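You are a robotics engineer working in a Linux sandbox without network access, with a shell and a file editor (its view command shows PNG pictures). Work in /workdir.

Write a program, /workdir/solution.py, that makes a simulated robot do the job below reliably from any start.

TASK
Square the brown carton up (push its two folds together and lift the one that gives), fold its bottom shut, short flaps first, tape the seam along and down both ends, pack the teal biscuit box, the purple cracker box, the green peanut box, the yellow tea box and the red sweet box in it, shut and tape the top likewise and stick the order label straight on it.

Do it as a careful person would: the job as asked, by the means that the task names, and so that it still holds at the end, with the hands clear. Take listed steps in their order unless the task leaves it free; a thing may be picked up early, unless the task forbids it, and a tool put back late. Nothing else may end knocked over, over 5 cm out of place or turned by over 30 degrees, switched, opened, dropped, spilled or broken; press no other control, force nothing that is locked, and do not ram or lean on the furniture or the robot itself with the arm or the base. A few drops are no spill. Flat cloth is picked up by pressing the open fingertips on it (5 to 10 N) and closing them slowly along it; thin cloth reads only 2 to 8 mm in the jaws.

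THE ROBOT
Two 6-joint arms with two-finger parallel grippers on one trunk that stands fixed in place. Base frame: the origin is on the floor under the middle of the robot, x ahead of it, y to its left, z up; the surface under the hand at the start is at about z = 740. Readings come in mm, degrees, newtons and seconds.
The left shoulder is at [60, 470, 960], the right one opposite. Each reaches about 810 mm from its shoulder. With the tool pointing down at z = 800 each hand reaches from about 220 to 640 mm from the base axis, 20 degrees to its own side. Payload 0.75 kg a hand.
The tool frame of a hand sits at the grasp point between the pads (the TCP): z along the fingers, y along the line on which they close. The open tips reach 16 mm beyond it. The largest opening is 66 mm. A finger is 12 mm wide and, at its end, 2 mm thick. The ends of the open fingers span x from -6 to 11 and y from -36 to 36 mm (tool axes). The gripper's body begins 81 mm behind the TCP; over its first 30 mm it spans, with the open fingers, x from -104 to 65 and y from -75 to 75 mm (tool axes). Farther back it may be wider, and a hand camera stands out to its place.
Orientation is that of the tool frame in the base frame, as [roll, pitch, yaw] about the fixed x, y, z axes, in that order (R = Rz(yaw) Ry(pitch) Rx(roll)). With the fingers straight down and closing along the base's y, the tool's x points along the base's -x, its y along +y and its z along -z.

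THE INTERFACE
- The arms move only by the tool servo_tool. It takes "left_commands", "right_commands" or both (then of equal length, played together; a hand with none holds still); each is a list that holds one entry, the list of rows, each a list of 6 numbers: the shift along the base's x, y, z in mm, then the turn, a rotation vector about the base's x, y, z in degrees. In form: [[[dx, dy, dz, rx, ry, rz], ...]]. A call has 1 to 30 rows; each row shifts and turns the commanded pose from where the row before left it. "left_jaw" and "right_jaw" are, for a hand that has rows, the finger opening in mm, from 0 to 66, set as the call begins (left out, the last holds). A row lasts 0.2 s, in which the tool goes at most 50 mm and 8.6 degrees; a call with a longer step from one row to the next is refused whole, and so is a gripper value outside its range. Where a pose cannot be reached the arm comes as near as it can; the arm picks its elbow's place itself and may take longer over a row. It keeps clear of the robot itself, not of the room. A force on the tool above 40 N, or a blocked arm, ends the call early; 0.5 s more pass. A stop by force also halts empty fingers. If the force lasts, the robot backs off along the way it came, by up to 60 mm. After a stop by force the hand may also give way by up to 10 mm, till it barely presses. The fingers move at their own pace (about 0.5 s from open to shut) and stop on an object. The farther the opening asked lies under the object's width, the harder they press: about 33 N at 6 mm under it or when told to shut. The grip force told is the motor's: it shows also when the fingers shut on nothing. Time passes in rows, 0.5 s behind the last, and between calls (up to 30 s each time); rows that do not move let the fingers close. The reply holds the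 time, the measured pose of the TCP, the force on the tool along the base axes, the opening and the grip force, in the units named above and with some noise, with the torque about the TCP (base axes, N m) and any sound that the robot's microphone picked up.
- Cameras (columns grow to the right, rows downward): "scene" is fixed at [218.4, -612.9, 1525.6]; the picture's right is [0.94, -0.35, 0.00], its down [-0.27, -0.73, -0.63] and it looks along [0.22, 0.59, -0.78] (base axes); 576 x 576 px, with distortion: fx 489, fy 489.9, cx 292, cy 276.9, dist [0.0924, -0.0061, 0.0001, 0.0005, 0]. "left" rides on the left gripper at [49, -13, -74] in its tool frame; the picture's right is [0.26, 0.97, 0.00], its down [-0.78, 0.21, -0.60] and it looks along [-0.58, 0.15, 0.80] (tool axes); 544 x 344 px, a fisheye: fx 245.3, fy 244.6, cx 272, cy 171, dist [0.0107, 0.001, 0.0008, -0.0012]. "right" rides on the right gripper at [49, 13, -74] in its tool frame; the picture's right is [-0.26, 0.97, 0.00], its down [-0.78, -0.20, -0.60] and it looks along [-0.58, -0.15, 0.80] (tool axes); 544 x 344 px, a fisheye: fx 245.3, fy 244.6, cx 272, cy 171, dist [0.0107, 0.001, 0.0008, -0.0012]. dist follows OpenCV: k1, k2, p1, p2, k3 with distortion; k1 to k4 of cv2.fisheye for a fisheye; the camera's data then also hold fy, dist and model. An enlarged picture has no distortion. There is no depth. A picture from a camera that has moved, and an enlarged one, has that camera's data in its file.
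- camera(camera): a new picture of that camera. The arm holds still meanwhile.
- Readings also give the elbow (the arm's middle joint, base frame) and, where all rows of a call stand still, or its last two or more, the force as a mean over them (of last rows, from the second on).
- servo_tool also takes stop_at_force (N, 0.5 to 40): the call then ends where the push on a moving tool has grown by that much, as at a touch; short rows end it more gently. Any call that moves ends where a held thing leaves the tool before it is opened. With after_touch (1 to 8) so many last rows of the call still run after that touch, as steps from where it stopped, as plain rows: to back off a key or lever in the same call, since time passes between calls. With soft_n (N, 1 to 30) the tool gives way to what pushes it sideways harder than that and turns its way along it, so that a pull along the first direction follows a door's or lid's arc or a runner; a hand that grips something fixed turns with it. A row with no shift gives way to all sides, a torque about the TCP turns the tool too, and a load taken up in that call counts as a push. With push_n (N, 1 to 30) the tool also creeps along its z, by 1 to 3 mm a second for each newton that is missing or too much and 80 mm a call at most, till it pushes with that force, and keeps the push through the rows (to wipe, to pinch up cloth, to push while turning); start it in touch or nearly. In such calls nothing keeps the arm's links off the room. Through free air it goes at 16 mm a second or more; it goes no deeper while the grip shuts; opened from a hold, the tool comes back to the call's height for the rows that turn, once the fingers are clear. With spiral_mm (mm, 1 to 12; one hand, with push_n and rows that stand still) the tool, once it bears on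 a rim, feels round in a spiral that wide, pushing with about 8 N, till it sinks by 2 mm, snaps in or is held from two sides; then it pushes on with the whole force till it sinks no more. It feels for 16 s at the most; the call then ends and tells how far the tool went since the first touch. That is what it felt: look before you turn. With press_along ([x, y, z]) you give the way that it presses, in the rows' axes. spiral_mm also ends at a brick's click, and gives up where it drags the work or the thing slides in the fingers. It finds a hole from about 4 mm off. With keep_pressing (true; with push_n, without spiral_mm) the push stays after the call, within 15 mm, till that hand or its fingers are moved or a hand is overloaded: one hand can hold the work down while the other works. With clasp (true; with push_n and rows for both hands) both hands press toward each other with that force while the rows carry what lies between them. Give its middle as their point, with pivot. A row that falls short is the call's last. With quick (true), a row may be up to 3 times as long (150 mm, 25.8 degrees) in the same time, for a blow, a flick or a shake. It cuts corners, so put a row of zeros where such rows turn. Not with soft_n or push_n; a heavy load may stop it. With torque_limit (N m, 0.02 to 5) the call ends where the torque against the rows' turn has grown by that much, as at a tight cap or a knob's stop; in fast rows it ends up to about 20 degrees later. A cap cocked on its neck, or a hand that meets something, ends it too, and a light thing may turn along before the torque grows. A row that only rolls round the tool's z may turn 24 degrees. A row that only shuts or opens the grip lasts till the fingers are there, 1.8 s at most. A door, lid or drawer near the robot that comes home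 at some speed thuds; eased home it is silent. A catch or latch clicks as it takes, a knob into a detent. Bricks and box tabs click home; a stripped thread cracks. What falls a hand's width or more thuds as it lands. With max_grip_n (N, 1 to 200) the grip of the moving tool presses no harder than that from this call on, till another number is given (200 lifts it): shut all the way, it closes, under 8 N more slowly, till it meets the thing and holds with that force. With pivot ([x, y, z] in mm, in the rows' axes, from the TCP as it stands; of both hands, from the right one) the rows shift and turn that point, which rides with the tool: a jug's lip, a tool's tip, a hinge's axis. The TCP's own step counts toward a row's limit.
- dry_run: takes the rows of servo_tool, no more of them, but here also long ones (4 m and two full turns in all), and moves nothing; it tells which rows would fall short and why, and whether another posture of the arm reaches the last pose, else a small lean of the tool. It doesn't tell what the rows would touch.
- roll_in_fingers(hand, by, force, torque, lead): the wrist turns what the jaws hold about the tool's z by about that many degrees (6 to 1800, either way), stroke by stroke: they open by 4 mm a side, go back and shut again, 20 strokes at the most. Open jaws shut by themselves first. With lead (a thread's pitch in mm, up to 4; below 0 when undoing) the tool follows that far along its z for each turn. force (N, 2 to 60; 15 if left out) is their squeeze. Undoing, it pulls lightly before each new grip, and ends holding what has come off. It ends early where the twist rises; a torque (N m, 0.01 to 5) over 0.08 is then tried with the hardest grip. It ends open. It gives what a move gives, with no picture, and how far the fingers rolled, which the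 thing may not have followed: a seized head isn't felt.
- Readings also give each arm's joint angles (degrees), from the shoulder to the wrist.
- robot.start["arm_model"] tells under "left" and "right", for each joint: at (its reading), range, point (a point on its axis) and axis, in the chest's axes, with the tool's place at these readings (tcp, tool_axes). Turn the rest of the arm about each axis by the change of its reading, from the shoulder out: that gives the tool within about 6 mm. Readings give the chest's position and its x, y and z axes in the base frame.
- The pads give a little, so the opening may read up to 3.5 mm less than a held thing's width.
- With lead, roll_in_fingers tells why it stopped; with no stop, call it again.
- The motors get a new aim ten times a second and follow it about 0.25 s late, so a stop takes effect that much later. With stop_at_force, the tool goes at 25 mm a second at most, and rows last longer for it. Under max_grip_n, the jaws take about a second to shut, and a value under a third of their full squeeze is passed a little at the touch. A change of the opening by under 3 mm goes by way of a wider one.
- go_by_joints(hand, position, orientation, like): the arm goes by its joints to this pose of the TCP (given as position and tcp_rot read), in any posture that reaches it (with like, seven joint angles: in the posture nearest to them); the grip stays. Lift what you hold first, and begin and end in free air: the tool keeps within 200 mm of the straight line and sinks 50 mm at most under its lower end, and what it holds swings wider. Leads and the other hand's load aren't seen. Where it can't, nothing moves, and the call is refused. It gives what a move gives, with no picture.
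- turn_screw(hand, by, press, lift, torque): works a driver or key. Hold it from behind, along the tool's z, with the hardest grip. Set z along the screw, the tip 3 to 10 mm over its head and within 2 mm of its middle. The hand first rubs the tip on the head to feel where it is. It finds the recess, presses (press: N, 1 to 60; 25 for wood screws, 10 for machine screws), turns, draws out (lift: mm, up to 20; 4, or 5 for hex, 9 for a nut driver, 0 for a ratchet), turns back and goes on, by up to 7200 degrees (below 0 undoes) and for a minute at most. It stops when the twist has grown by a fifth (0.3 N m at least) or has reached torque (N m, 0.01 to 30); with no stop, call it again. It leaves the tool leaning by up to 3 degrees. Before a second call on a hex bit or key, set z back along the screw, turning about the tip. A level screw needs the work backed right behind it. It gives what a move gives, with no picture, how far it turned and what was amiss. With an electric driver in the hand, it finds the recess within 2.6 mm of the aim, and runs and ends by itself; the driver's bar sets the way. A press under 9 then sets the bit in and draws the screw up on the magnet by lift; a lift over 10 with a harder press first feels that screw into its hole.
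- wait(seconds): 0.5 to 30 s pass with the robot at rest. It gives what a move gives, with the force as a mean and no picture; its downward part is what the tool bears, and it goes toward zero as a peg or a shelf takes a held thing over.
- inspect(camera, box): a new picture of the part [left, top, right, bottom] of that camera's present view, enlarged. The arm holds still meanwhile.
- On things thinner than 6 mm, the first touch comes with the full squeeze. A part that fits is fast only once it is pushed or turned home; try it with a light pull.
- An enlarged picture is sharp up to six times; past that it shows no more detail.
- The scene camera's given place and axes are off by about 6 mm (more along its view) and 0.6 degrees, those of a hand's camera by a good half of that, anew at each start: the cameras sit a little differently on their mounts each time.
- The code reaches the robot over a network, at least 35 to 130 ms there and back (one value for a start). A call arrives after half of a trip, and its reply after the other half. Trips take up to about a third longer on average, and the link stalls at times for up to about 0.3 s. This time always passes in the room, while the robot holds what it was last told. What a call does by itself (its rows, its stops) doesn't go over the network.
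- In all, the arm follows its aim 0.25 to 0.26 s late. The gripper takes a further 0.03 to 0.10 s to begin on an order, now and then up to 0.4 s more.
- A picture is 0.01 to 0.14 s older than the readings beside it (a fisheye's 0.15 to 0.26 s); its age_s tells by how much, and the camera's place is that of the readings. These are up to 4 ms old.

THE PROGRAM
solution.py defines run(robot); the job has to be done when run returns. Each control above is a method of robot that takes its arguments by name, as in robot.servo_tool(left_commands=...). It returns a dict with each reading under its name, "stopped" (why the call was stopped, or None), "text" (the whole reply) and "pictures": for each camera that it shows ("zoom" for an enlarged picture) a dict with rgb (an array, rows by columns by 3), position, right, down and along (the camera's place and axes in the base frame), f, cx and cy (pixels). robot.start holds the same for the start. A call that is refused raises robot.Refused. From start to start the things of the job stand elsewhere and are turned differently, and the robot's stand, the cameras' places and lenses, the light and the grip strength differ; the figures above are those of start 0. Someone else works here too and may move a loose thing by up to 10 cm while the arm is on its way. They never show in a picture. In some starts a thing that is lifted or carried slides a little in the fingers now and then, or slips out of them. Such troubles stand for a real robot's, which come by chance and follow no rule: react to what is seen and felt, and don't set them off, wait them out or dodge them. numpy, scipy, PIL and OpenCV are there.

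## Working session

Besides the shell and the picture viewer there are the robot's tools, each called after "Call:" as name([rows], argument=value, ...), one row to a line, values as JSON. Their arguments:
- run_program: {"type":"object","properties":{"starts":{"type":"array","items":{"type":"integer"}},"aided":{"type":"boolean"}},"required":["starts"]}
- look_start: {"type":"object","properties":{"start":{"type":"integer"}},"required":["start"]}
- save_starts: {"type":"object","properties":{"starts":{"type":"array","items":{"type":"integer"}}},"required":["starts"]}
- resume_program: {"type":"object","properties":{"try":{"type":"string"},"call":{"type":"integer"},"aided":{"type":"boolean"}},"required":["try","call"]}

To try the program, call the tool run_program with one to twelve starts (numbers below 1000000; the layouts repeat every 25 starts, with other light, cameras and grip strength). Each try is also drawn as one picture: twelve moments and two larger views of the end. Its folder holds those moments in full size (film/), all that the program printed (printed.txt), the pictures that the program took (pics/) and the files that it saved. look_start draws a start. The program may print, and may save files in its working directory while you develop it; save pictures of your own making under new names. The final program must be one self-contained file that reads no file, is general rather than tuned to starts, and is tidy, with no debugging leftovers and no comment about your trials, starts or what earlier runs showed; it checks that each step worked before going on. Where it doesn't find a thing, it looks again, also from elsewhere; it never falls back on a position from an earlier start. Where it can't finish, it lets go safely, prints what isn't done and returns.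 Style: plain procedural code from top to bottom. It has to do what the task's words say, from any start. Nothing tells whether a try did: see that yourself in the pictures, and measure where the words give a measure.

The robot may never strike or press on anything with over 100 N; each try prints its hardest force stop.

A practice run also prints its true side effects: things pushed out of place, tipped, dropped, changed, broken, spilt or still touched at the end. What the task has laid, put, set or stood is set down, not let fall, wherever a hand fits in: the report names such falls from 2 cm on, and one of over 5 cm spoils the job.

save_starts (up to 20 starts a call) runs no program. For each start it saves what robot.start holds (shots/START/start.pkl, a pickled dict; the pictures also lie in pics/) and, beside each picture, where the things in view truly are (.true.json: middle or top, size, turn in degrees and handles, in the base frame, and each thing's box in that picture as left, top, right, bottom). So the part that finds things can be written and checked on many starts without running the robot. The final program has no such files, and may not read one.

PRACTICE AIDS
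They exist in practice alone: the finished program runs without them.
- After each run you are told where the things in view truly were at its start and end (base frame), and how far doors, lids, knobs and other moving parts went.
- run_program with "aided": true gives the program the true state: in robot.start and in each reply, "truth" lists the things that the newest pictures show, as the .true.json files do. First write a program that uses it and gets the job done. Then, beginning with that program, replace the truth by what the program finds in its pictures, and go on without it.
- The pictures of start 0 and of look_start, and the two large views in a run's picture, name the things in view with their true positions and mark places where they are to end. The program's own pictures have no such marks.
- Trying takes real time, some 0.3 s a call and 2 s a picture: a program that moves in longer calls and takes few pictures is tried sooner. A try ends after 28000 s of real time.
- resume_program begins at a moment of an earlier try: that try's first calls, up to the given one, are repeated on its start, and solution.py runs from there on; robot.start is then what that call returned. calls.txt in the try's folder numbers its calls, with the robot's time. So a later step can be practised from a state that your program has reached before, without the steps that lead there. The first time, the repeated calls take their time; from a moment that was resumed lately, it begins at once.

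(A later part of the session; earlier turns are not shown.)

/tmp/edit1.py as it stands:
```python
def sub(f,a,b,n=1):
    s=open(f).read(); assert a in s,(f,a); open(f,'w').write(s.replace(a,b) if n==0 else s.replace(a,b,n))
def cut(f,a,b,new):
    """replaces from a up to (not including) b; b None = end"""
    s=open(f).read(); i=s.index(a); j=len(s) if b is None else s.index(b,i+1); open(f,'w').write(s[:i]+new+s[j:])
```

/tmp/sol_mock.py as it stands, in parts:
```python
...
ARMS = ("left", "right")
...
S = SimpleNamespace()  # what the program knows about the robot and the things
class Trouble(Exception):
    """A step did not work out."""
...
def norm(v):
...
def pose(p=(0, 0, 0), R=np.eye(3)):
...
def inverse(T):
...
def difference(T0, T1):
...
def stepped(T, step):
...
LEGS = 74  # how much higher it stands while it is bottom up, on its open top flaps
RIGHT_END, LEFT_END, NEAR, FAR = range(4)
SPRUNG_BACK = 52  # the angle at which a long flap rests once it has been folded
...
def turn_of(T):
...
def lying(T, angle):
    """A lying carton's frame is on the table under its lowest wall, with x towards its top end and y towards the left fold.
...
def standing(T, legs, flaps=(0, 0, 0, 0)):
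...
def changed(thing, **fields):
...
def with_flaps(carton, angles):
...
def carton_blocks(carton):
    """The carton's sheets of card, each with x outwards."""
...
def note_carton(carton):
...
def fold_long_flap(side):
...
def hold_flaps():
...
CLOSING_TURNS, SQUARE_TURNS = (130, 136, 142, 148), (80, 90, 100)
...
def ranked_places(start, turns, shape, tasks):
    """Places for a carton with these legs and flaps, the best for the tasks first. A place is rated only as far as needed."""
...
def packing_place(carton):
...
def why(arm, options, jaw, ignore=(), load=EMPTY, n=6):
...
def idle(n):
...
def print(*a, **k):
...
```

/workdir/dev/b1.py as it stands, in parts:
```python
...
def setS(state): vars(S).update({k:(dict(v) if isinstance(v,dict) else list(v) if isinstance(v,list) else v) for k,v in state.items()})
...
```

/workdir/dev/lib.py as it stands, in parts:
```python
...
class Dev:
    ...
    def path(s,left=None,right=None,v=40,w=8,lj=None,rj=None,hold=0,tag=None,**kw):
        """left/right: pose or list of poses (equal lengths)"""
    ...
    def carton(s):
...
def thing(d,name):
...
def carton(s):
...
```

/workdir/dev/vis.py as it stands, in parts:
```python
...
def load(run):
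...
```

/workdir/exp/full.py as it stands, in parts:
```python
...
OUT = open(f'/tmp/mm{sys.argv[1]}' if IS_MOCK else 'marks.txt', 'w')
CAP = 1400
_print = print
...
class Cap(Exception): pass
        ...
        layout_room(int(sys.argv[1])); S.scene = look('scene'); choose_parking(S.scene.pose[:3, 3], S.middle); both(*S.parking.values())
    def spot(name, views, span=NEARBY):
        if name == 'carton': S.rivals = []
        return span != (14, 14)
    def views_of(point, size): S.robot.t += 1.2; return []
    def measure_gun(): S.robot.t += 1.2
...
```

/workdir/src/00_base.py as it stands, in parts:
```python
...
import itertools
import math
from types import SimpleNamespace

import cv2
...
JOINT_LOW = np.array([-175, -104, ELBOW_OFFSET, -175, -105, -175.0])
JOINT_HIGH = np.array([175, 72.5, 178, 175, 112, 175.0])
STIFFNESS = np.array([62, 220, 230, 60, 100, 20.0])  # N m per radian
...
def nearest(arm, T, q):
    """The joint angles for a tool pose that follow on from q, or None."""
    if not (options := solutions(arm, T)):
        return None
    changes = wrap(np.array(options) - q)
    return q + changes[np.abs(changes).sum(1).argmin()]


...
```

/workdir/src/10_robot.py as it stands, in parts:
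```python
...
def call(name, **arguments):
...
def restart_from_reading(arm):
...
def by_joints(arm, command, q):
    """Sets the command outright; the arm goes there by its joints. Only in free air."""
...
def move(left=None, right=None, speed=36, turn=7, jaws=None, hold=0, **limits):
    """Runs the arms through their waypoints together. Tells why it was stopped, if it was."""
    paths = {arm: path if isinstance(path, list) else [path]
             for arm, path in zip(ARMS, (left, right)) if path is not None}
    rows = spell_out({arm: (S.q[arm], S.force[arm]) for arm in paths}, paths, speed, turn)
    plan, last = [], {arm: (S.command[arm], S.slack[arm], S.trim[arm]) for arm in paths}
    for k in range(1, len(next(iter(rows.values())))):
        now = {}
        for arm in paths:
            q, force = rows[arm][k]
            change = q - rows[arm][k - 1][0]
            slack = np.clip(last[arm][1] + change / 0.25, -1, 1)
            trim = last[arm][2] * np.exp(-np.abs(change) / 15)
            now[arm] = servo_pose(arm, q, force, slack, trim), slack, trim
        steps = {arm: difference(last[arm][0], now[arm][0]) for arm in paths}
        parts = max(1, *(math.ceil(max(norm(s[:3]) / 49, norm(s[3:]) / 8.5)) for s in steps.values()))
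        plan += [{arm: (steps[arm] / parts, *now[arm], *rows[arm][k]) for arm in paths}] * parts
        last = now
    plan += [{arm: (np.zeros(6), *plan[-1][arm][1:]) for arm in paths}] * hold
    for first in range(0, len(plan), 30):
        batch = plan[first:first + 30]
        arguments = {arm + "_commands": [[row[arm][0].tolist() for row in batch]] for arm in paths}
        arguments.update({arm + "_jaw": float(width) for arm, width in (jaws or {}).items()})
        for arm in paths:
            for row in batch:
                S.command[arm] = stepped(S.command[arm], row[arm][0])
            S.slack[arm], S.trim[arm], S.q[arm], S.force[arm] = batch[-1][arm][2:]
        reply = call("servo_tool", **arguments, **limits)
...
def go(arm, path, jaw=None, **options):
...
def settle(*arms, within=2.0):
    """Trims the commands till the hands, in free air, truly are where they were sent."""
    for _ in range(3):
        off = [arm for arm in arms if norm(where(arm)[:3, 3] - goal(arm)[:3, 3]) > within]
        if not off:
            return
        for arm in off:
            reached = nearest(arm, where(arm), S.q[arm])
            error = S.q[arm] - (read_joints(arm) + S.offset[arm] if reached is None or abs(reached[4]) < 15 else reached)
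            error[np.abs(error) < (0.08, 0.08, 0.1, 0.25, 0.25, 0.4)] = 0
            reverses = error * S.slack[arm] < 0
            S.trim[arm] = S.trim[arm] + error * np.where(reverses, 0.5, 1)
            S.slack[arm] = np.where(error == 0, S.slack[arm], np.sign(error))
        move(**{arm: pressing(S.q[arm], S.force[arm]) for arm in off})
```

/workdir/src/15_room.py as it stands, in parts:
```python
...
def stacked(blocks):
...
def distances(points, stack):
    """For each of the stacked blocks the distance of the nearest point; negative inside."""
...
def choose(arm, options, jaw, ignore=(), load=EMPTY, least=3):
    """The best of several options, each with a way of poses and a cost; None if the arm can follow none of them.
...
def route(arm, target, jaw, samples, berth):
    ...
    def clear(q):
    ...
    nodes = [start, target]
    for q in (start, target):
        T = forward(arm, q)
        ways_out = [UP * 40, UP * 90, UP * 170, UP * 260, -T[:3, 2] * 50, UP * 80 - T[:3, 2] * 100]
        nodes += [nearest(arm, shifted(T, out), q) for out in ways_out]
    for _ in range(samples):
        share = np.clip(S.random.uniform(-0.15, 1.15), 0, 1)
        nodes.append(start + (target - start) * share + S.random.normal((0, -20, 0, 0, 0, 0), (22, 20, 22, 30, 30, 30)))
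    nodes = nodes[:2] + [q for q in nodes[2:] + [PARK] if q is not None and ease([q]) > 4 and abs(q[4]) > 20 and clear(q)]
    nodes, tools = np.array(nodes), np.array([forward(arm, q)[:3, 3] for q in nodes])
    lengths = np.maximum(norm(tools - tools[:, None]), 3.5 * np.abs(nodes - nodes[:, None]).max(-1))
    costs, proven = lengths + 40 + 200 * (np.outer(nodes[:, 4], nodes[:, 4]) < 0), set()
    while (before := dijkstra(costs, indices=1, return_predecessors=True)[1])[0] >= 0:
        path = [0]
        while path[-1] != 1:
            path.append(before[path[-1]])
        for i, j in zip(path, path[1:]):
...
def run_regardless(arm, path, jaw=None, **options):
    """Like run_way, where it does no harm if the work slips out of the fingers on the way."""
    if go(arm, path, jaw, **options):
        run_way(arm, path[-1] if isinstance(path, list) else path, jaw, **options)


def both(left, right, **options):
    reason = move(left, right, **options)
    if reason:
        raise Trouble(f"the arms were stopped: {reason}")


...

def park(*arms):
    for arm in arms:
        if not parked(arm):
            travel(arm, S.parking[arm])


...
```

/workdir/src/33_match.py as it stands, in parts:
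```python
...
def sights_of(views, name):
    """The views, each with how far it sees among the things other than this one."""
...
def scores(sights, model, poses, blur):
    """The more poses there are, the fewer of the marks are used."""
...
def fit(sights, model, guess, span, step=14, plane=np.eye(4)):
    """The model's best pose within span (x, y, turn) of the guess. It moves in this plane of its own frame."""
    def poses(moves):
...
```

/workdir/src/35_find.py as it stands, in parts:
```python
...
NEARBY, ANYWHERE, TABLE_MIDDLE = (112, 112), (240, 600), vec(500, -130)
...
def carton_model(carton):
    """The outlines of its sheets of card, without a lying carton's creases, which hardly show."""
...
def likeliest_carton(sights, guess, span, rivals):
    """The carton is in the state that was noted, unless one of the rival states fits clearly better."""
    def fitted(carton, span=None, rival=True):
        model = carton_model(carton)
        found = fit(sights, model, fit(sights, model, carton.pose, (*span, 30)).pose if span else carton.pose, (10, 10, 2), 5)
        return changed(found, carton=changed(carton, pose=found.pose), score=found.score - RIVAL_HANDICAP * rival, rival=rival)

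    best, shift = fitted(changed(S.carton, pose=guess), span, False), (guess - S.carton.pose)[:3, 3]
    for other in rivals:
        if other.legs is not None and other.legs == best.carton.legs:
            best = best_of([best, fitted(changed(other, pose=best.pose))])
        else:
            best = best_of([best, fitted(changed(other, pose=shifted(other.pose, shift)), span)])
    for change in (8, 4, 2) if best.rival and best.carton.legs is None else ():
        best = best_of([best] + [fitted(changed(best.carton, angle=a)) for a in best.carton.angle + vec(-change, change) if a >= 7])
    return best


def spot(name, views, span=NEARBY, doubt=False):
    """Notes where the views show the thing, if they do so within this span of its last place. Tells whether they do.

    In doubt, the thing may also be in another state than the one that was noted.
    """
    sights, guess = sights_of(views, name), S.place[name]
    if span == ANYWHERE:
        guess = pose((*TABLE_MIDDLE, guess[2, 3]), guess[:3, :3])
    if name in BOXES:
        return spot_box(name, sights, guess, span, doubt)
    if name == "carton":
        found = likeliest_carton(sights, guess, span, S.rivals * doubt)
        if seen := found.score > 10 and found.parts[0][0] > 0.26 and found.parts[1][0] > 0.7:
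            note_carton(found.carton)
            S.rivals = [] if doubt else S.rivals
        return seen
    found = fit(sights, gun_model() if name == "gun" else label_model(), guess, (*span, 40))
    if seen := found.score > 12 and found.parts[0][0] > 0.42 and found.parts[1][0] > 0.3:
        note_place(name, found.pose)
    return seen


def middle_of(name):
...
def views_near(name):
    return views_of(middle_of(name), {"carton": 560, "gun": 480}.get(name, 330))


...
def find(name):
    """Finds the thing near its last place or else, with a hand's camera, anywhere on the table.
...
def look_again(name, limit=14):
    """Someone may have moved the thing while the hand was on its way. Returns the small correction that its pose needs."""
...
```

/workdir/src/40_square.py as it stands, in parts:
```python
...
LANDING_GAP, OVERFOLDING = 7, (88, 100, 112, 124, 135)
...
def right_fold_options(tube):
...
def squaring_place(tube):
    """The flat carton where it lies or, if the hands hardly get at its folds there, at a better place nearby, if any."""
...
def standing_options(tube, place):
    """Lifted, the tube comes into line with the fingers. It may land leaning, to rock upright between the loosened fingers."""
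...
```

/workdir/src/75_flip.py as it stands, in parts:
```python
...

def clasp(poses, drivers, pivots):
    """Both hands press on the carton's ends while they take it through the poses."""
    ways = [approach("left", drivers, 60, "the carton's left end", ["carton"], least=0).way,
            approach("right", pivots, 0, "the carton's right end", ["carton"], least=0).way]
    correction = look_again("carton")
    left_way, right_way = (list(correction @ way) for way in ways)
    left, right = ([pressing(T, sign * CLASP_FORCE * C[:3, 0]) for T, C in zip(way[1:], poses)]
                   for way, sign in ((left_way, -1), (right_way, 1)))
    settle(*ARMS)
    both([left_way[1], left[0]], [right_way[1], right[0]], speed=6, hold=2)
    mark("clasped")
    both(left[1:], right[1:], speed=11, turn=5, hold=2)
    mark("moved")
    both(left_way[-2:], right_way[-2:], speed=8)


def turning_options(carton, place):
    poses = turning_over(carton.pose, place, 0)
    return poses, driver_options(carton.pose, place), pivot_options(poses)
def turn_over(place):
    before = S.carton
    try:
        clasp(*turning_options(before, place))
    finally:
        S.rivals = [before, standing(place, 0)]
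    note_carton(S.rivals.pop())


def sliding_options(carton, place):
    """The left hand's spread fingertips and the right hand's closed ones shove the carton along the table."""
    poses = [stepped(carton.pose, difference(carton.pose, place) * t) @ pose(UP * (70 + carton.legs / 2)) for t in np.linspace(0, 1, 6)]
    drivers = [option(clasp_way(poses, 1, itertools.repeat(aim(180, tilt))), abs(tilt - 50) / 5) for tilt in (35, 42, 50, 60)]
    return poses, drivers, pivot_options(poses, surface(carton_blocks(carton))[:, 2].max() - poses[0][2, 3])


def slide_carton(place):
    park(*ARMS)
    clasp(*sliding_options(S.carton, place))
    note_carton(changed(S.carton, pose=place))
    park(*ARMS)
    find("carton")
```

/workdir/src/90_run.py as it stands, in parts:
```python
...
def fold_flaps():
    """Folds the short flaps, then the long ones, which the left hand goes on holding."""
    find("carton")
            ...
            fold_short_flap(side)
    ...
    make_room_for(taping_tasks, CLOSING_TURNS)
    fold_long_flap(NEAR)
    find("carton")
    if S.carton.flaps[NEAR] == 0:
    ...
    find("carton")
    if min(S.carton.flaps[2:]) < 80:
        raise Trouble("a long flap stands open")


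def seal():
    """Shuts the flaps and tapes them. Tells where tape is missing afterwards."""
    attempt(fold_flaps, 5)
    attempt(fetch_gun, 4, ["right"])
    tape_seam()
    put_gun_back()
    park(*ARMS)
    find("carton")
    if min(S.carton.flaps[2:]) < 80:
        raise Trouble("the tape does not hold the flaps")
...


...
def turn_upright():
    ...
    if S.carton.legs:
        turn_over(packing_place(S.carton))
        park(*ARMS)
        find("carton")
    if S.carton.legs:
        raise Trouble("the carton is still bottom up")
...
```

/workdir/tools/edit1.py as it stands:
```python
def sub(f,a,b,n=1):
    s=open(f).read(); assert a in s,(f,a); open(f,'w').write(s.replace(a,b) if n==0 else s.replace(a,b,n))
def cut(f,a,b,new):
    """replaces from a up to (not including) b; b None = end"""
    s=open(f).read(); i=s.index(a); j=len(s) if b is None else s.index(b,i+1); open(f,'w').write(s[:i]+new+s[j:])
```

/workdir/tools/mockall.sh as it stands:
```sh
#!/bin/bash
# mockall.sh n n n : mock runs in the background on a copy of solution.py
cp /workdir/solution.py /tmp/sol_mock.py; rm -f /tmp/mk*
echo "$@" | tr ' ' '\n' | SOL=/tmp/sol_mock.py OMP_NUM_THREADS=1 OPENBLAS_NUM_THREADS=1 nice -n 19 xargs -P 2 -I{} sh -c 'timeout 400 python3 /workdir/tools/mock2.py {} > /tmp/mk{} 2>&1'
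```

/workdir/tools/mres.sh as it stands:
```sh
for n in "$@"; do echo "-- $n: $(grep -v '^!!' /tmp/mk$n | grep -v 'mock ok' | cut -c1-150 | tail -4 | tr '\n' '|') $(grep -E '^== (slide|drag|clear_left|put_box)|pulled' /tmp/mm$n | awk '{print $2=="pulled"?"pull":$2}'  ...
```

View /workdir/view/m.png

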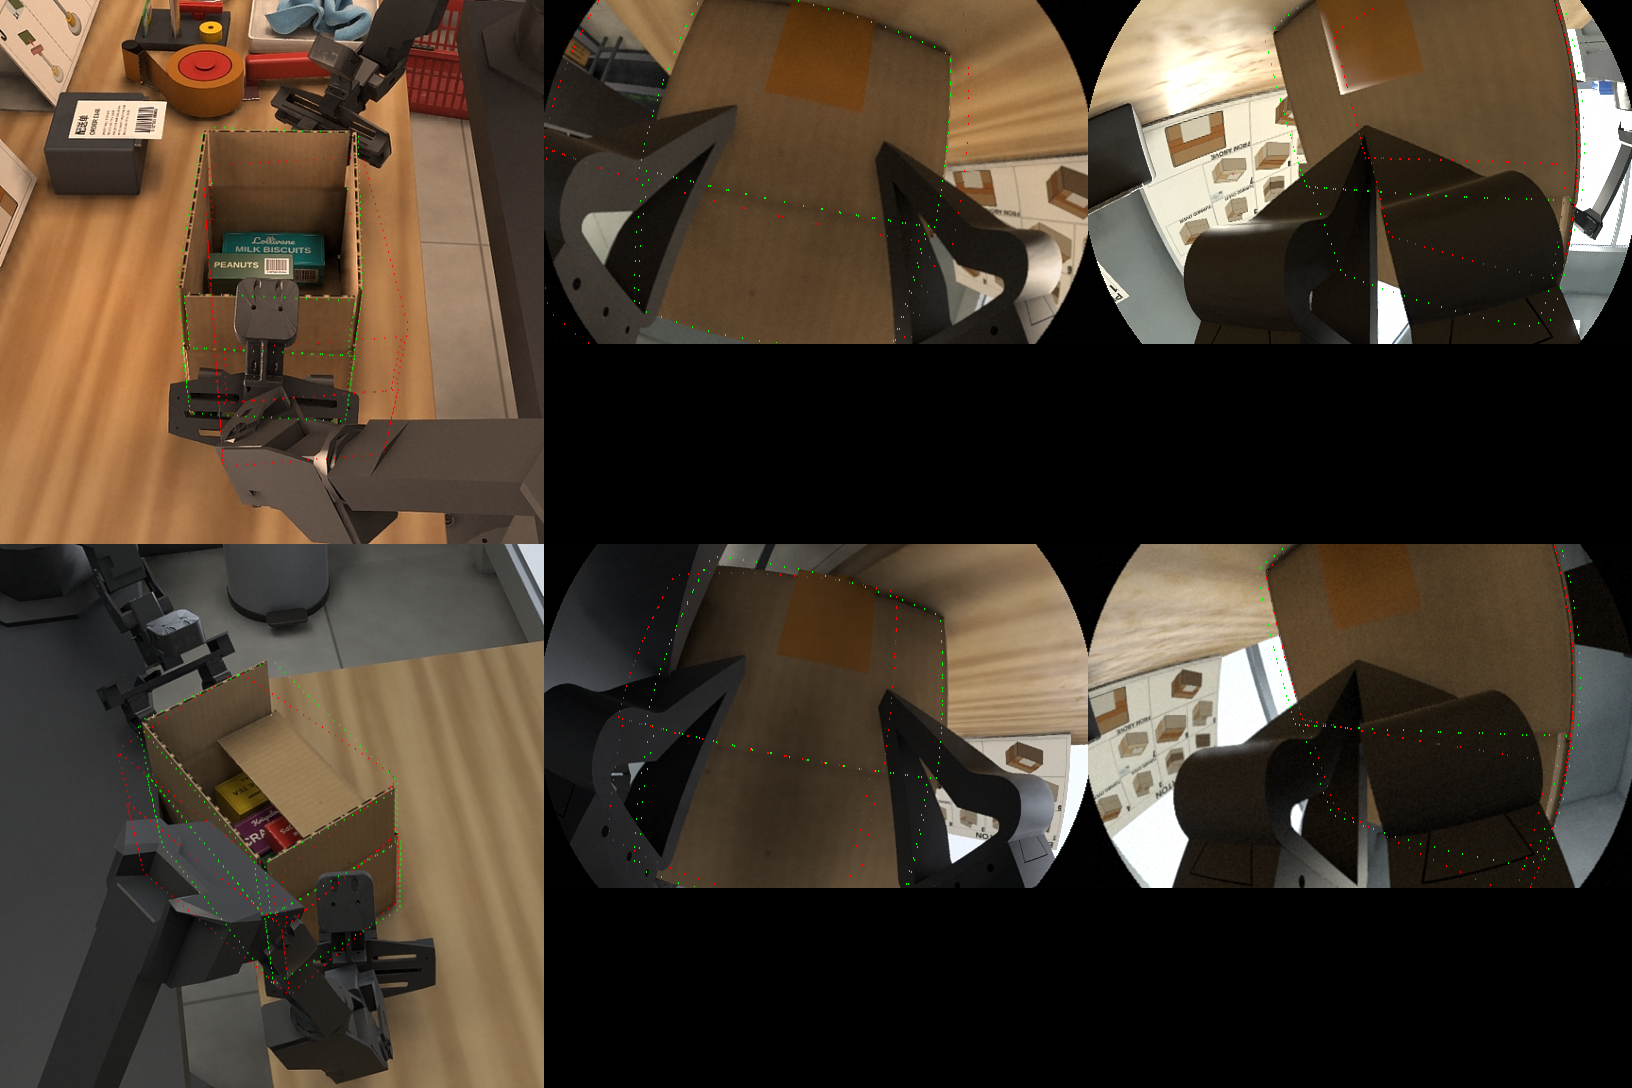

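```bash
cd /workdir; cat > /tmp/nf.py <<'E'
import sys; sys.path.insert(0,'/workdir/dev')
from b1 import *
D=pickle.load(open('/workdir/dev/cset.pkl','rb')); rows=[]
for d in D:
    if len(d['views'])<2: continue
    setS(d['state']); c=d['true']; note_carton(c); si=sights_of(d['views'],'carton'); m=carton_model(c)
    r=fit(si,m,c.pose,(10,10,2),5); r0=fit(si[:1],m,c.pose,(10,10,2),5)
    e=lambda r:norm(difference(c.pose,r.pose)[:2])+2*abs(difference(c.pose,r.pose)[5])
    for s in si[1:]: rows.append((distances(s.view.pose[None,:3,3],stacked(S.room['carton'])).min(),scores([s],m,r.pose[None],1)[0],scores(si[:1],m,r.pose[None],1)[0],e(r),e(r0)))
    for v in d['views']: v.maps={}
rows=np.array(rows)
for a,b in itertools.pairwise((0,60,70,80,90,100,115,130,160,200,600)):
    k=(rows[:,0]>a)&(rows[:,0]<=b)
    if k.any(): print(a,b,k.sum(),'hand',np.percentile(rows[k,1],(0,50,100)),'scene',np.percentile(rows[k,2],(0,50,100)),'err',np.percentile(rows[k,3],(50,100)),'scene only',np.percentile(rows[k,4],(50,100)))
E
export OMP_NUM_THREADS=1; timeout 280 python3 /tmp/nf.py
```

```text
0 60 14 hand [-2.8  1.2 10.4] scene [ 15.5  55.7 114.5] err [2.9 7.4] scene only [2.3 4.9]
60 70 3 hand [ 5.4 10.  15.1] scene [77.7 80.6 84.1] err [1.4 1.8] scene only [1.4 1.9]
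70 80 19 hand [ 6.1 30.6 51.1] scene [-14.4  75.7 121.9] err [2.3 7.8] scene only [2.8 7. ]
80 90 6 hand [ 4.2 14.7 24.3] scene [45.2 62.4 96.4] err [1.6 2.3] scene only [2.2 4. ]
90 100 7 hand [ 0.3  8.2 84. ] scene [20.9 39.8 82.6] err [4.9 9.5] scene only [3.5 8.2]
100 115 56 hand [-4.3 15.3 49. ] scene [ 15.5  71.3 124.2] err [2.4 7.4] scene only [2.5 7.7]
115 130 11 hand [-9.9 17.2 21.4] scene [ 43.7  72.4 105.1] err [2.7 9.5] scene only [2.8 8.2]
130 160 36 hand [-6.4  6.6 51.1] scene [ 23.   80.9 114.5] err [3.5 6.2] scene only [3.3 6.2]
160 200 2 hand [10.9 17.3 23.7] scene [66.1 71.6 77.1] err [1.7 2. ] scene only [1.7 1.9]
200 600 56 hand [  4.6  39.  116.2] scene [  5.3  81.8 129.3] err [2.4 6.2] scene only [2.8 5.4]
```

```bash
cd /workdir; cat > /tmp/e.py <<'E'
exec(open('/workdir/tools/edit1.py').read())
sub('src/00_base.py','import math\n','import math\nimport re\n')
sub('src/00_base.py','[175, 72.5, 178,','[175, 72.5, 156,')
cut('src/10_robot.py','        for arm in paths:\n            for row in batch:','    return None\n','''        for arm in paths:
            S.command[arm], S.slack[arm], S.trim[arm], S.q[arm], S.force[arm] = batch[-1][arm][1:]
        reply = call("servo_tool", **arguments, **limits)
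        short = re.search(r"row (\\d+):.*short by ([\\d.]+) mm", reply["text"])
        if reply["stopped"] or short:
            for arm in paths:
                if reply["stopped"] or float(short[2]) > 10:
                    restart_from_reading(arm)
                else:
                    S.command[arm], S.slack[arm], S.trim[arm], S.q[arm], S.force[arm] = batch[int(short[1]) - 1][arm][1:]
            return reply["stopped"] or "out of reach"
''')
E
grep -n "plan +=" src/10_robot.py
```

```text
131:        plan += [{arm: (steps[arm] / parts, *now[arm], *rows[arm][k]) for arm in paths}] * parts
133:    plan += [{arm: (np.zeros(6), *plan[-1][arm][1:]) for arm in paths}] * hold
```

```bash
cd /workdir; cat >> /tmp/e.py <<'E'
sub('src/10_robot.py','''        plan += [{arm: (steps[arm] / parts, *now[arm], *rows[arm][k]) for arm in paths}] * parts
''','''        plan += [{arm: (steps[arm] / parts, stepped(last[arm][0], steps[arm] * part / parts), *now[arm][1:], *rows[arm][k])
                  for arm in paths} for part in range(1, parts + 1)]
''')
cut('src/15_room.py','    if go(arm, path, jaw, **options):\n        run_way','\n\ndef both','''    for _ in range(3):
        reason, path = go(arm, path, jaw, **options), path[-1] if isinstance(path, list) else path
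        if not reason:
            return
        if "left the tool" not in reason:
            break
    raise Trouble(f"the {arm} arm was stopped: {reason}")
''')
sub('src/35_find.py','if other.legs is not None and other.legs == best.carton.legs:','if other.legs is not None and other.legs == best.carton.legs and other.flaps != S.carton.flaps:')
sub('src/35_find.py','''    return views_of(middle_of(name), {"carton": 560, "gun": 480}.get(name, 330))
''','''    """New pictures of the thing. A camera right at the carton's wall sees too little of it."""
    views = views_of(middle_of(name), {"carton": 560, "gun": 480}.get(name, 330))
    return [view for view in views if name != "carton" or distances(view.pose[None, :3, 3], stacked(carton_blocks(S.carton))).min() > 70]
''')
cut('src/75_flip.py','    correction = look_again("carton")\n    left_way','    left, right = (','''    step, shares = difference(poses[0], look_again("carton") @ poses[0]), np.r_[1, np.linspace(1, 0, len(poses)), 0]
    fading = [stepped(C, step * share) @ inverse(C) for C, share in zip([poses[0], *poses, poses[-1]], shares)]
    left_way, right_way = (list(np.array(fading) @ way) for way in ways)
''')
sub('src/75_flip.py','''    settle(*ARMS)
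    both([left_way[1]''','''    settle(*ARMS)
    S.rivals = outcomes
    S.mislaid.add("carton")
    both([left_way[1]''')
sub('src/75_flip.py','''def clasp(poses, drivers, pivots):
    """Both hands press on the carton's ends while they take it through the poses."""''','''def clasp(poses, drivers, pivots, outcomes):
    """Both hands press on the carton's ends while they take it through the poses. The last outcome is the one intended."""''')
sub('src/75_flip.py','''    both(left_way[-2:], right_way[-2:], speed=8)
''','''    both(left_way[-2:], right_way[-2:], speed=8)
    note_carton(S.rivals.pop())
    park(*ARMS)
    find("carton")
''')
cut('src/75_flip.py','    before = S.carton\n    try:','\n\ndef sliding_options','''    clasp(*turning_options(S.carton, place), [S.carton, standing(place, 0)])
''')
cut('src/75_flip.py','    clasp(*sliding_options(S.carton, place))',None,'''    step = difference(S.carton.pose, place)
    clasp(*sliding_options(S.carton, place), [changed(S.carton, pose=stepped(S.carton.pose, step * t)) for t in (0.5, 1)])
''')
sub('src/90_run.py','''        turn_over(packing_place(S.carton))
        park(*ARMS)
        find("carton")
''','''        turn_over(packing_place(S.carton))
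''')
cut('src/90_run.py','    fold_long_flap(NEAR)\n','\n\ndef seal','''    if min(S.carton.flaps[2:]) < 80:
        fold_long_flap(NEAR)
        find("carton")
        if S.carton.flaps[NEAR] == 0:
            note_carton(with_flaps(S.carton, {RIGHT_END: 70, LEFT_END: 70}))
            raise Trouble("the short flaps are in the way of the long ones")
        fold_long_flap(FAR)
    hold_flaps()
    find("carton")
    if min(S.carton.flaps[2:]) < 80:
        raise Trouble("a long flap stands open")
    S.rivals = [with_flaps(S.carton, {NEAR: SPRUNG_BACK, FAR: SPRUNG_BACK})]
''')
sub('src/90_run.py','''    park(*arms)
    for name in sorted(S.mislaid):''','''    park(*arms)
    for arm in arms:
        by_joints(arm, S.command[arm], S.q[arm])
    for name in sorted(S.mislaid):''')
sub('exp/full.py','CAP = 1400','CAP = 2100')
sub('exp/full.py','def spot(name, views, span=NEARBY):\n        if name','def spot(name, views, span=NEARBY, doubt=False):\n        if name')
sub('exp/full.py',"    def spot(name, views, span=NEARBY):\n        FITS.clear(); t0 = time.process_time(); before = S.place[name]; r = _spot(name, views, span);","    def spot(name, views, span=NEARBY, doubt=False):\n        FITS.clear(); t0 = time.process_time(); before = S.place[name]; r = _spot(name, views, span, doubt);")
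sub('exp/full.py',"    def views_of(point, size)","    def likeliest_carton(*a): return SimpleNamespace(rival=False)\n    def sights_of(*a): return []\n    def views_of(point, size)")
E
python3 /tmp/e.py && python3 tools/build.py exp/full.py && time tools/mockall.sh 3 6 && tools/mres.sh 3 6
```

```text
-- 3: [56 t102 best_place] Trying again: there is no good place for the carton.|[58 t103 best_place] Trying again: there is no good place for the carton.|[60 t104 best_place] Stopped: there is no good place for the carton. Not done: squaring the carton up, shutting and taping its bottom, turning it over|end 105.4 cpu 274 in recover|  1 drag_tube 
-- 6: end 982.4 cpu 156 in smooth_label|  2 pull 4 put_box 3 slide_carton 
real	4m36.385s
user	6m53.649s
sys	0m17.481s
```

```bash
cd /workdir; cat dev/top.py; grep -E '^(==|   ->|Trying)' /tmp/mm3 | head; cat > /tmp/v6.py <<'E'
import sys; sys.path.insert(0,'/workdir/dev')
from sol import *
d=idle(3); print({k:(v[:2,3].round(),round(turn_of(v))) for k,v in S.place.items()})
b=squaring_place(S.carton); print(b.pose[:2,3],turn_of(b.pose))
r=choose("right", right_fold_options(b), 0, ["carton", "table", "left"], least=2); print(r.give)
tube=lying(b.pose@pose((0,LANDING_GAP-r.give,0)),90); note_carton(tube); print(tube.pose[:2,3])
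pickle.dump(tube.pose,open('/tmp/tube3.pkl','wb'))
for k,p in enumerate(ranked_places(tube.pose,CLOSING_TURNS,(LEGS,),closing_tasks)):
    o=standing_options(tube,p); print(p[:2,3],round(turn_of(p)),len(o))
    if o and k<4: why('right',o,50,['carton'],n=2)
    if k>10: break
E
timeout 200 python3 /tmp/v6.py
```

```text
from sol import *
COL={'teal':(0,180,180),'green':(0,140,0),'yellow':(210,190,0),'purple':(160,40,140),'red':(220,0,0),'gun':(255,100,0),'label':(0,0,0),'carton':(140,90,40),'neighbours':(150,150,150)}
def top(text='',extra=()):
    im=np.full((330,560,3),255,np.uint8); px=lambda P:np.int32(np.column_stack([(520-P[:,1])/2,(780-P[:,0])/2]))
    for a in ARMS:
        for r in (540,640): cv2.circle(im,tuple(int(v) for v in px(SHOULDER[a][None])[0]),r//2,(200,200,255),1)
    cv2.line(im,(0,270),(560,270),(0,0,0)); cv2.line(im,(260,265),(260,275),(0,0,0))
    for k,bs in [*S.room.items(),*extra]:
        if k in COL:
            for b in bs: cv2.polylines(im,[cv2.convexHull(px(apply(b.pose,np.array(list(itertools.product((-1,1),repeat=3)))*b.half)))],True,COL[k],2 if k in BOXES else 1)
    cv2.putText(im,text,(3,320),0,.5,(0,0,0),1); return im
== drag_tube [] call 4 t 4 cpu 17
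== square_up [] call 13 t 33 cpu 18
== best_place [] call 38 t 91 cpu 19
Trying again: there is no good place for the carton.
== recover [] call 38 t 91 cpu 39
== best_place [] call 40 t 92 cpu 39
Trying again: there is no good place for the carton.
== recover [] call 40 t 92 cpu 59
== best_place [] call 42 t 93 cpu 59
Trying again: there is no good place for the carton.
{'teal': (array([356., -28.]), 18), 'purple': (array([362.,  61.]), -8), 'green': (array([ 672., -112.]), -117), 'yellow': (array([564., -43.]), -19), 'red': (array([552.,  37.]), 2), 'label': (array([ 630., -308.]), 13), 'gun': (array([ 551., -589.]), -5), 'carton': (array([ 451., -241.]), -23)}
[ 380.5 -255.9] 1.0272786691713394
0
[ 380.4 -248.9]
[ 435. -210.] 142 36
    6: ease 4 q [  32  -28   36  -88   25 -107]..[ 96  38 152   4 103  64] 
    9: ease 4 q [  34  -33   36  -88   32 -107]..[ 96  38 152   3 103  64] 
[ 415. -210.] 142 36
    6: ease 4 q [  33  -29   46  -88   26 -105]..[ 96  32 152   3  98  64] 
    9: ease 4 q [  35  -34   46  -88   34 -105]..[ 96  32 152   3  98  64] 
[ 415. -230.] 136 36
    6: ease 4 q [  32  -29   52  -88   28 -102]..[ 96  29 152   2  96  64] 
    9: ease 4 q [  33  -35   52  -88   36 -102]..[ 96  29 152   2  96  64] 
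[ 395. -230.] 136 36
    6: ease 4 q [  33  -30   59  -88   30 -101]..[ 96  25 152   2  93  64] 
    9: ease 4 q [  35  -36   59  -88   38 -101]..[ 96  25 152   1  93  64] 
[ 415. -210.] 136 36
[ 435. -210.] 136 36
[ 395. -210.] 142 36
[ 395. -230.] 142 36
[ 435. -190.] 148 36
[ 415. -210.] 130 36
[ 395. -230.] 130 36
[ 435. -190.] 142 36
```

```bash
cd /workdir; cat > /tmp/e.py <<'E'
exec(open('/workdir/tools/edit1.py').read())
sub('src/00_base.py','[175, 72.5, 156,','[175, 72.5, 168,')
sub('src/15_room.py','and abs(q[4]) > 20 and clear(q)]','and abs(q[4]) > 20 and q[2] < 152 and clear(q)]')
E
python3 /tmp/e.py && python3 tools/build.py exp/full.py && time tools/mockall.sh 3 && tools/mres.sh 3
```

```text
-- 3: end 899.6 cpu 50 in smooth_label|  1 drag_tube 3 put_box 1 slide_carton 
real	0m50.883s
user	0m50.420s
sys	0m0.289s
```

Call:
run_program(starts=[104,105,107,110], aided=true)

```text
start 104: the program ran to its end; ended at 605 s after 264 calls; force stops 0; side effects: none; picture: runs/080_start104/film.png
truly, at the start (base frame, mm): brown carton middle [434.0, 100.0, 742.0], turned -90.0 degrees; teal biscuit box middle [359.0, 275.0, 758.0], turned 2.0 degrees; brown carton inside top [384.0, 100.0, 818.0], turned -90.0 degrees; purple cracker box middle [364.0, 355.0, 760.0], turned -2.0 degrees; green peanut box middle [639.0, 344.0, 757.0], turned -152.0 degrees; yellow tea box middle [481.0, 369.0, 761.0], turned -87.0 degrees; red sweet box middle [689.0, 211.0, 753.0], turned 157.0 degrees; order label middle [649.0, -95.0, 815.0], turned -90.0 degrees; brown carton back bottom flap middle [340.0, -50.0, 751.0], turned to 0.0 degrees (shut 90.0, open 0.0); brown carton right bottom flap middle [344.0, -85.0, 744.0], turned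 to -0.0 degrees (shut 90.0, open 0.0); brown carton front bottom flap middle [340.0, 100.0, 742.0], turned to 0.0 degrees (shut 90.0, open 0.0); brown carton left bottom flap middle [344.0, 135.0, 748.0], turned to 0.0 degrees (shut 90.0, open 0.0); brown carton back wall middle [434.0, -50.0, 751.0], turned to 178.0 degrees (shut 90.0, open 0.0); brown carton right wall middle [434.0, -85.0, 744.0], turned to 2.0 degrees (shut 90.0, open 0.0); brown carton left wall middle [434.0, 135.0, 748.0], turned to 2.0 degrees (shut 90.0, open 0.0); brown carton left top flap middle [524.0, 135.0, 748.0], turned to 0.0 degrees (shut 90.0, open 0.0)
truly, at the end (base frame, mm): brown carton middle [346.0, -132.0, 871.0], turned -30.0 degrees; teal biscuit box middle [359.0, 275.0, 758.0], turned 2.0 degrees; brown carton inside top [384.0, -66.0, 921.0], turned -30.0 degrees; purple cracker box middle [364.0, 355.0, 760.0], turned -2.0 degrees; green peanut box middle [639.0, 344.0, 757.0], turned -152.0 degrees; yellow tea box middle [481.0, 369.0, 761.0], turned -87.0 degrees; red sweet box middle [689.0, 211.0, 753.0], turned 157.0 degrees; order label middle [649.0, -95.0, 815.0], turned -90.0 degrees; blue towel middle [385.0, -495.0, 767.0], its own corners [[467.0, -462.0, 768.0], [392.0, -516.0, 752.0], [437.0, -582.0, 756.0], [357.0, -418.0, 748.0]], 21% lying open; white tray middle [389.0, -490.0, 754.0], turned -90.0 degrees; brown carton front bottom flap middle [365.0, -99.0, 927.0], turned to 90.3 degrees (shut 90.0, open 0.0); yellow collar middle [547.0, -413.0, 762.0], turned 90.0 degrees; red tape gun middle [482.0, -265.0, 769.0], turned 2.0 degrees; red ticket holder middle [572.0, -468.0, 766.0], turned 180.0 degrees; brown carton front top flap middle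 [346.0, -132.0, 778.0], turned to 0.5 degrees (shut 90.0, open 0.0); brown carton right bottom flap middle [450.0, -102.0, 920.0], turned to 94.3 degrees (shut 90.0, open 0.0)
truly, parts that move: brown carton back bottom flap turns from 90 (shut) to 0 (open) degrees: 0 at the start, -5.9 to 90.5 on the way, 90.5 at the end; brown carton right bottom flap turns from 90 (shut) to 0 (open) degrees: -0 at the start, -0 to 155 on the way, 94.3 at the end; brown carton front bottom flap turns from 90 (shut) to 0 (open) degrees: 0 at the start, 0 to 90.4 on the way, 90.3 at the end; brown carton left bottom flap turns from 90 (shut) to 0 (open) degrees: 0 at the start, 0 to 156.1 on the way, 93.3 at the end; brown carton back wall turns from 90 (shut) to 0 (open) degrees: 178 at the start, 45 to 178 on the way, 91.8 at the end; brown carton right wall turns from 90 (shut) to 0 (open) degrees: 2 at the start, 2 to 135 on the way, 88.2 at the end; brown carton left wall turns from 90 (shut) to 0 (open) degrees: 2 at the start, 2 to 93.1 on the way, 88.2 at the end; brown carton left top flap turns from 90 (shut) to 0 (open) degrees: 0 at the start, 0 to 0 on the way, -0 at the end
solution.py:2652: UserWarning: Optimal rotation is not uniquely or poorly defined for the given sets of vectors.
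  R = Rotation.align_vectors(b - b.mean(0), a - a.mean(0))[0].as_matrix()
[98 t213 fold_short_flap] Trying again: the carton is not where it was.
[255 t510 best_place] Trying again: there is no good place for the carton.
[258 t541 best_place] Trying again: there is no good place for the carton.
[261 t573 best_place] Stopped: there is no good place for the carton. Not done: turning it over, packing the boxes, shutting and taping its top, labelling it.
end 604.9 cpu 164 in recover

start 105: the program ran to its end; ended at 1350 s after 758 calls; force stops 0; side effects: none; picture: runs/080_start105/film.png
truly, at the start (base frame, mm): teal biscuit box middle [389.0, 160.0, 758.0], turned 6.0 degrees; brown carton inside top [347.0, -23.0, 818.0], turned -100.0 degrees; purple cracker box middle [345.0, 254.0, 760.0], turned 7.0 degrees; green peanut box middle [648.0, 76.0, 757.0], turned -133.0 degrees; yellow tea box middle [648.0, 248.0, 761.0], turned -89.0 degrees; red sweet box middle [528.0, 206.0, 753.0], turned 63.0 degrees; order label middle [629.0, -179.0, 815.0], turned -106.0 degrees; brown carton left bottom flap middle [313.0, 18.0, 748.0], turned to 0.0 degrees (shut 90.0, open 0.0); brown carton front bottom flap middle [303.0, -16.0, 742.0], turned to 0.0 degrees (shut 90.0, open 0.0); brown carton back bottom flap middle [277.0, -163.0, 751.0], turned to 0.0 degrees (shut 90.0, open 0.0); brown carton left wall middle [402.0, 2.0, 748.0], turned to 2.0 degrees (shut 90.0, open 0.0); brown carton back wall middle [369.0, -180.0, 751.0], turned to 178.0 degrees (shut 90.0, open 0.0); brown carton right bottom flap middle [275.0, -198.0, 744.0], turned to -0.0 degrees (shut 90.0, open 0.0); brown carton right wall middle [363.0, -215.0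, 744.0], turned to 2.0 degrees (shut 90.0, open 0.0); brown carton left top flap middle [491.0, -13.0, 748.0], turned to 0.0 degrees (shut 90.0, open 0.0); brown carton front top flap middle [488.0, -49.0, 742.0], turned to 0.0 degrees (shut 90.0, open 0.0)
truly, at the end (base frame, mm): brown carton middle [433.0, 8.0, 797.0], turned -34.0 degrees; order label middle [629.0, -179.0, 815.0], turned -106.0 degrees; blue towel middle [385.0, -595.0, 767.0], its own corners [[467.0, -562.0, 768.0], [392.0, -616.0, 752.0], [437.0, -682.0, 756.0], [357.0, -518.0, 748.0]], 21% lying open; white tray middle [389.0, -590.0, 754.0], turned -90.0 degrees; yellow collar middle [547.0, -513.0, 762.0], turned 90.0 degrees; red ticket holder middle [572.0, -568.0, 766.0], turned 180.0 degrees
truly, parts that move: brown carton left bottom flap turns from 90 (shut) to 0 (open) degrees: 0 at the start, 0 to 156.7 on the way, 89.7 at the end; brown carton front bottom flap turns from 90 (shut) to 0 (open) degrees: 0 at the start, 0 to 90.4 on the way, 90 at the end; brown carton back bottom flap turns from 90 (shut) to 0 (open) degrees: 0 at the start, -14.6 to 90.4 on the way, 90 at the end; brown carton left wall turns from 90 (shut) to 0 (open) degrees: 2 at the start, 2 to 91.5 on the way, 88 at the end; brown carton back wall turns from 90 (shut) to 0 (open) degrees: 178 at the start, 45 to 178 on the way, 92 at the end; brown carton right bottom flap turns from 90 (shut) to 0 (open) degrees: -0 at the start, -0 to 153.5 on the way, 89.7 at the end; brown carton right wall turns from 90 (shut) to 0 (open) degrees: 2 at the start, 2 to 135 on the way, 88 at the end; brown carton left top flap turns from 90 (shut) to 0 (open) degrees: 0 at the start, 0 to 149.6 on the way, 90.3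 at the end
solution.py:2652: UserWarning: Optimal rotation is not uniquely or poorly defined for the given sets of vectors.
  R = Rotation.align_vectors(b - b.mean(0), a - a.mean(0))[0].as_matrix()
[310 t583 pick_box] Trying again: the left hand cannot get at the yellow box.
[494 t872 fold_long_flap] Trying again: the carton is not where it was.
[514 t912 fold_long_flap] Trying again: the carton is not where it was.
[534 t952 fold_long_flap] Trying again: the carton is not where it was.
[556 t994 fold_long_flap] Trying again: the carton is not where it was.
[577 t1034 fold_long_flap] Trying again: the carton is not where it was.
[687 t1223 peer] Trying again: the tape does not hold the flaps.
[742 t1316 tape_seam] Stopped: the carton is not where it was. Not done: shutting and taping its top, labelling it.
end 1349.7 cpu 161 in put_gun_back

start 107: the program ran to its end; ended at 1624 s after 984 calls; force stops 0; side effects: none; picture: runs/080_start107/film.png
truly, at the start (base frame, mm): brown carton middle [413.0, -13.0, 742.0], turned -86.0 degrees; teal biscuit box middle [335.0, 173.0, 758.0], turned -3.0 degrees; brown carton inside top [363.0, -16.0, 818.0], turned -86.0 degrees; purple cracker box middle [362.0, 275.0, 760.0], turned -2.0 degrees; green peanut box middle [498.0, 191.0, 757.0], turned 152.0 degrees; yellow tea box middle [671.0, 126.0, 761.0], turned 123.0 degrees; red sweet box middle [597.0, 271.0, 753.0], turned -180.0 degrees; order label middle [622.0, -222.0, 815.0], turned -89.0 degrees; brown carton left wall middle [411.0, 22.0, 748.0], turned to 2.0 degrees (shut 90.0, open 0.0); brown carton front bottom flap middle [319.0, -19.0, 742.0], turned to 0.0 degrees (shut 90.0, open 0.0); brown carton back bottom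 flap middle [329.0, -168.0, 751.0], turned to 0.0 degrees (shut 90.0, open 0.0); brown carton left bottom flap middle [321.0, 16.0, 748.0], turned to 0.0 degrees (shut 90.0, open 0.0); brown carton left top flap middle [500.0, 28.0, 748.0], turned to 0.0 degrees (shut 90.0, open 0.0); brown carton right bottom flap middle [335.0, -203.0, 744.0], turned to -0.0 degrees (shut 90.0, open 0.0); brown carton back wall middle [422.0, -162.0, 751.0], turned to 178.0 degrees (shut 90.0, open 0.0); brown carton front top flap middle [506.0, -7.0, 742.0], turned to 0.0 degrees (shut 90.0, open 0.0)
truly, at the end (base frame, mm): brown carton middle [454.0, 6.0, 797.0], turned -34.0 degrees; order label middle [622.0, -222.0, 815.0], turned -89.0 degrees; blue towel middle [385.0, -595.0, 767.0], its own corners [[467.0, -562.0, 768.0], [392.0, -616.0, 752.0], [437.0, -682.0, 756.0], [357.0, -518.0, 748.0]], 21% lying open; white tray middle [389.0, -590.0, 754.0], turned -90.0 degrees; brown carton back wall middle [370.0, -123.0, 797.0], turned to 91.4 degrees (shut 90.0, open 0.0); brown carton back top flap middle [392.0, -91.0, 853.0], turned to 90.1 degrees (shut 90.0, open 0.0); red tape gun middle [517.0, -399.0, 769.0], turned -4.0 degrees; brown carton right top flap middle [472.0, -101.0, 848.0], turned to 91.8 degrees (shut 90.0, open 0.0); brown carton left top flap middle [352.0, -16.0, 849.0], turned to 90.8 degrees (shut 90.0, open 0.0); yellow collar middle [547.0, -513.0, 762.0], turned 90.0 degrees; brown carton back bottom flap middle [392.0, -91.0, 742.0], turned to 90.0 degrees (shut 90.0, open 0.0)
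truly, parts that move: brown carton left wall turns from 90 (shut) to 0 (open) degrees: 2 at the start, 2 to 93.6 on the way, 88.6 at the end; brown carton front bottom flap turns from 90 (shut) to 0 (open) degrees: 0 at the start, 0 to 90.5 on the way, 90 at the end; brown carton back bottom flap turns from 90 (shut) to 0 (open) degrees: 0 at the start, -14.5 to 90.5 on the way, 90 at the end; brown carton left bottom flap turns from 90 (shut) to 0 (open) degrees: 0 at the start, 0 to 154.1 on the way, 89.7 at the end; brown carton left top flap turns from 90 (shut) to 0 (open) degrees: 0 at the start, 0 to 143.9 on the way, 90.8 at the end; brown carton right bottom flap turns from 90 (shut) to 0 (open) degrees: -0 at the start, -0 to 153.4 on the way, 89.7 at the end; brown carton back wall turns from 90 (shut) to 0 (open) degrees: 178 at the start, 45 to 178 on the way, 91.4 at the end; brown carton front top flap turns from 90 (shut) to 0 (open) degrees: 0 at the start, 0 to 90.4 on the way, 90.4 at the end
[137 t273 hold_flaps] Trying again: the left hand cannot get at the long flaps.
[396 t715 put_box] Trying again: the robot refused: it found no way there; nothing moved.
[416 t742 put_box] Trying again: the robot refused: it found no way there; nothing moved.
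[438 t771 put_box] Trying again: the robot refused: it found no way there; nothing moved.
[452 t792 pick_box] Trying again: the yellow box is not where it was.
[469 t813 pick_box] Trying again: the fingers missed the yellow box.
[485 t834 pick_box] Trying again: the fingers missed the yellow box.
[500 t855 pick_box] Trying again: the fingers missed the yellow box.
[514 t875 pick_box] Trying again: the fingers missed the yellow box.
[530 t896 pick_box] Trying again: the fingers missed the yellow box.
[742 t1238 tape_seam] Trying again: the right arm does not reach.
[865 t1444 peer] Trying again: the tape does not hold the flaps.
[978 t1622 peer] Stopped: the tape does not hold the flaps. Not done: shutting and taping its top, labelling it.
end 1624.0 cpu 177 in recover

start 110: the program ran to its end; ended at 1121 s after 638 calls; force stops 0; side effects: none; picture: runs/080_start110/film.png
truly, at the start (base frame, mm): brown carton middle [434.0, 39.0, 742.0], turned -96.0 degrees; teal biscuit box middle [469.0, 217.0, 758.0], turned 171.0 degrees; brown carton inside top [385.0, 44.0, 818.0], turned -96.0 degrees; purple cracker box middle [397.0, 302.0, 760.0], turned 12.0 degrees; green peanut box middle [693.0, 186.0, 757.0], turned -75.0 degrees; yellow tea box middle [591.0, 227.0, 761.0], turned 100.0 degrees; red sweet box middle [668.0, 325.0, 753.0], turned 143.0 degrees; order label middle [633.0, -108.0, 815.0], turned -98.0 degrees; brown carton back bottom flap middle [325.0, -100.0, 751.0], turned to 0.0 degrees (shut 90.0, open 0.0); brown carton front bottom flap middle [341.0, 49.0, 742.0], turned to 0.0 degrees (shut 90.0, open 0.0); brown carton left bottom flap middle [348.0, 83.0, 748.0], turned to 0.0 degrees (shut 90.0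, open 0.0); brown carton back wall middle [419.0, -110.0, 751.0], turned to 178.0 degrees (shut 90.0, open 0.0); brown carton left wall middle [438.0, 74.0, 748.0], turned to 2.0 degrees (shut 90.0, open 0.0); brown carton back top flap middle [512.0, -119.0, 751.0], turned to 0.0 degrees (shut 90.0, open 0.0); brown carton left top flap middle [527.0, 65.0, 748.0], turned to 0.0 degrees (shut 90.0, open 0.0); brown carton front top flap middle [527.0, 30.0, 742.0], turned to 0.0 degrees (shut 90.0, open 0.0)
truly, at the end (base frame, mm): brown carton middle [476.0, 125.0, 797.0], turned -81.0 degrees; brown carton inside top [400.0, 114.0, 748.0], turned -81.0 degrees; order label middle [366.0, 106.0, 855.0], turned 8.0 degrees; blue towel middle [385.0, -545.0, 767.0], its own corners [[467.0, -512.0, 768.0], [392.0, -566.0, 752.0], [437.0, -632.0, 756.0], [357.0, -468.0, 748.0]], 21% lying open; white tray middle [389.0, -540.0, 754.0], turned -90.0 degrees; red tape gun middle [496.0, -330.0, 769.0], turned -3.0 degrees; yellow collar middle [547.0, -463.0, 762.0], turned 90.0 degrees; red ticket holder middle [572.0, -518.0, 766.0], turned 180.0 degrees; silver stem middle [600.0, -462.0, 796.0], turned 90.0 degrees
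truly, parts that move: brown carton back bottom flap turns from 90 (shut) to 0 (open) degrees: 0 at the start, -6.3 to 90.4 on the way, 90 at the end; brown carton front bottom flap turns from 90 (shut) to 0 (open) degrees: 0 at the start, 0 to 90.5 on the way, 90 at the end; brown carton left bottom flap turns from 90 (shut) to 0 (open) degrees: 0 at the start, 0 to 157.2 on the way, 89.7 at the end; brown carton back wall turns from 90 (shut) to 0 (open) degrees: 178 at the start, 45 to 178 on the way, 91.6 at the end; brown carton left wall turns from 90 (shut) to 0 (open) degrees: 2 at the start, 2 to 89.8 on the way, 88.4 at the end; brown carton back top flap turns from 90 (shut) to 0 (open) degrees: 0 at the start, -0.8 to 90.3 on the way, 90.3 at the end; brown carton left top flap turns from 90 (shut) to 0 (open) degrees: 0 at the start, 0 to 141.3 on the way, 90 at the end; brown carton front top flap turns from 90 (shut) to 0 (open) degrees: 0 at the start, 0 to 90.4 on the way, 90.2 at the end
solution.py:2652: UserWarning: Optimal rotation is not uniquely or poorly defined for the given sets of vectors.
  R = Rotation.align_vectors(b - b.mean(0), a - a.mean(0))[0].as_matrix()
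end 1120.2 cpu 128 in smooth_label
```

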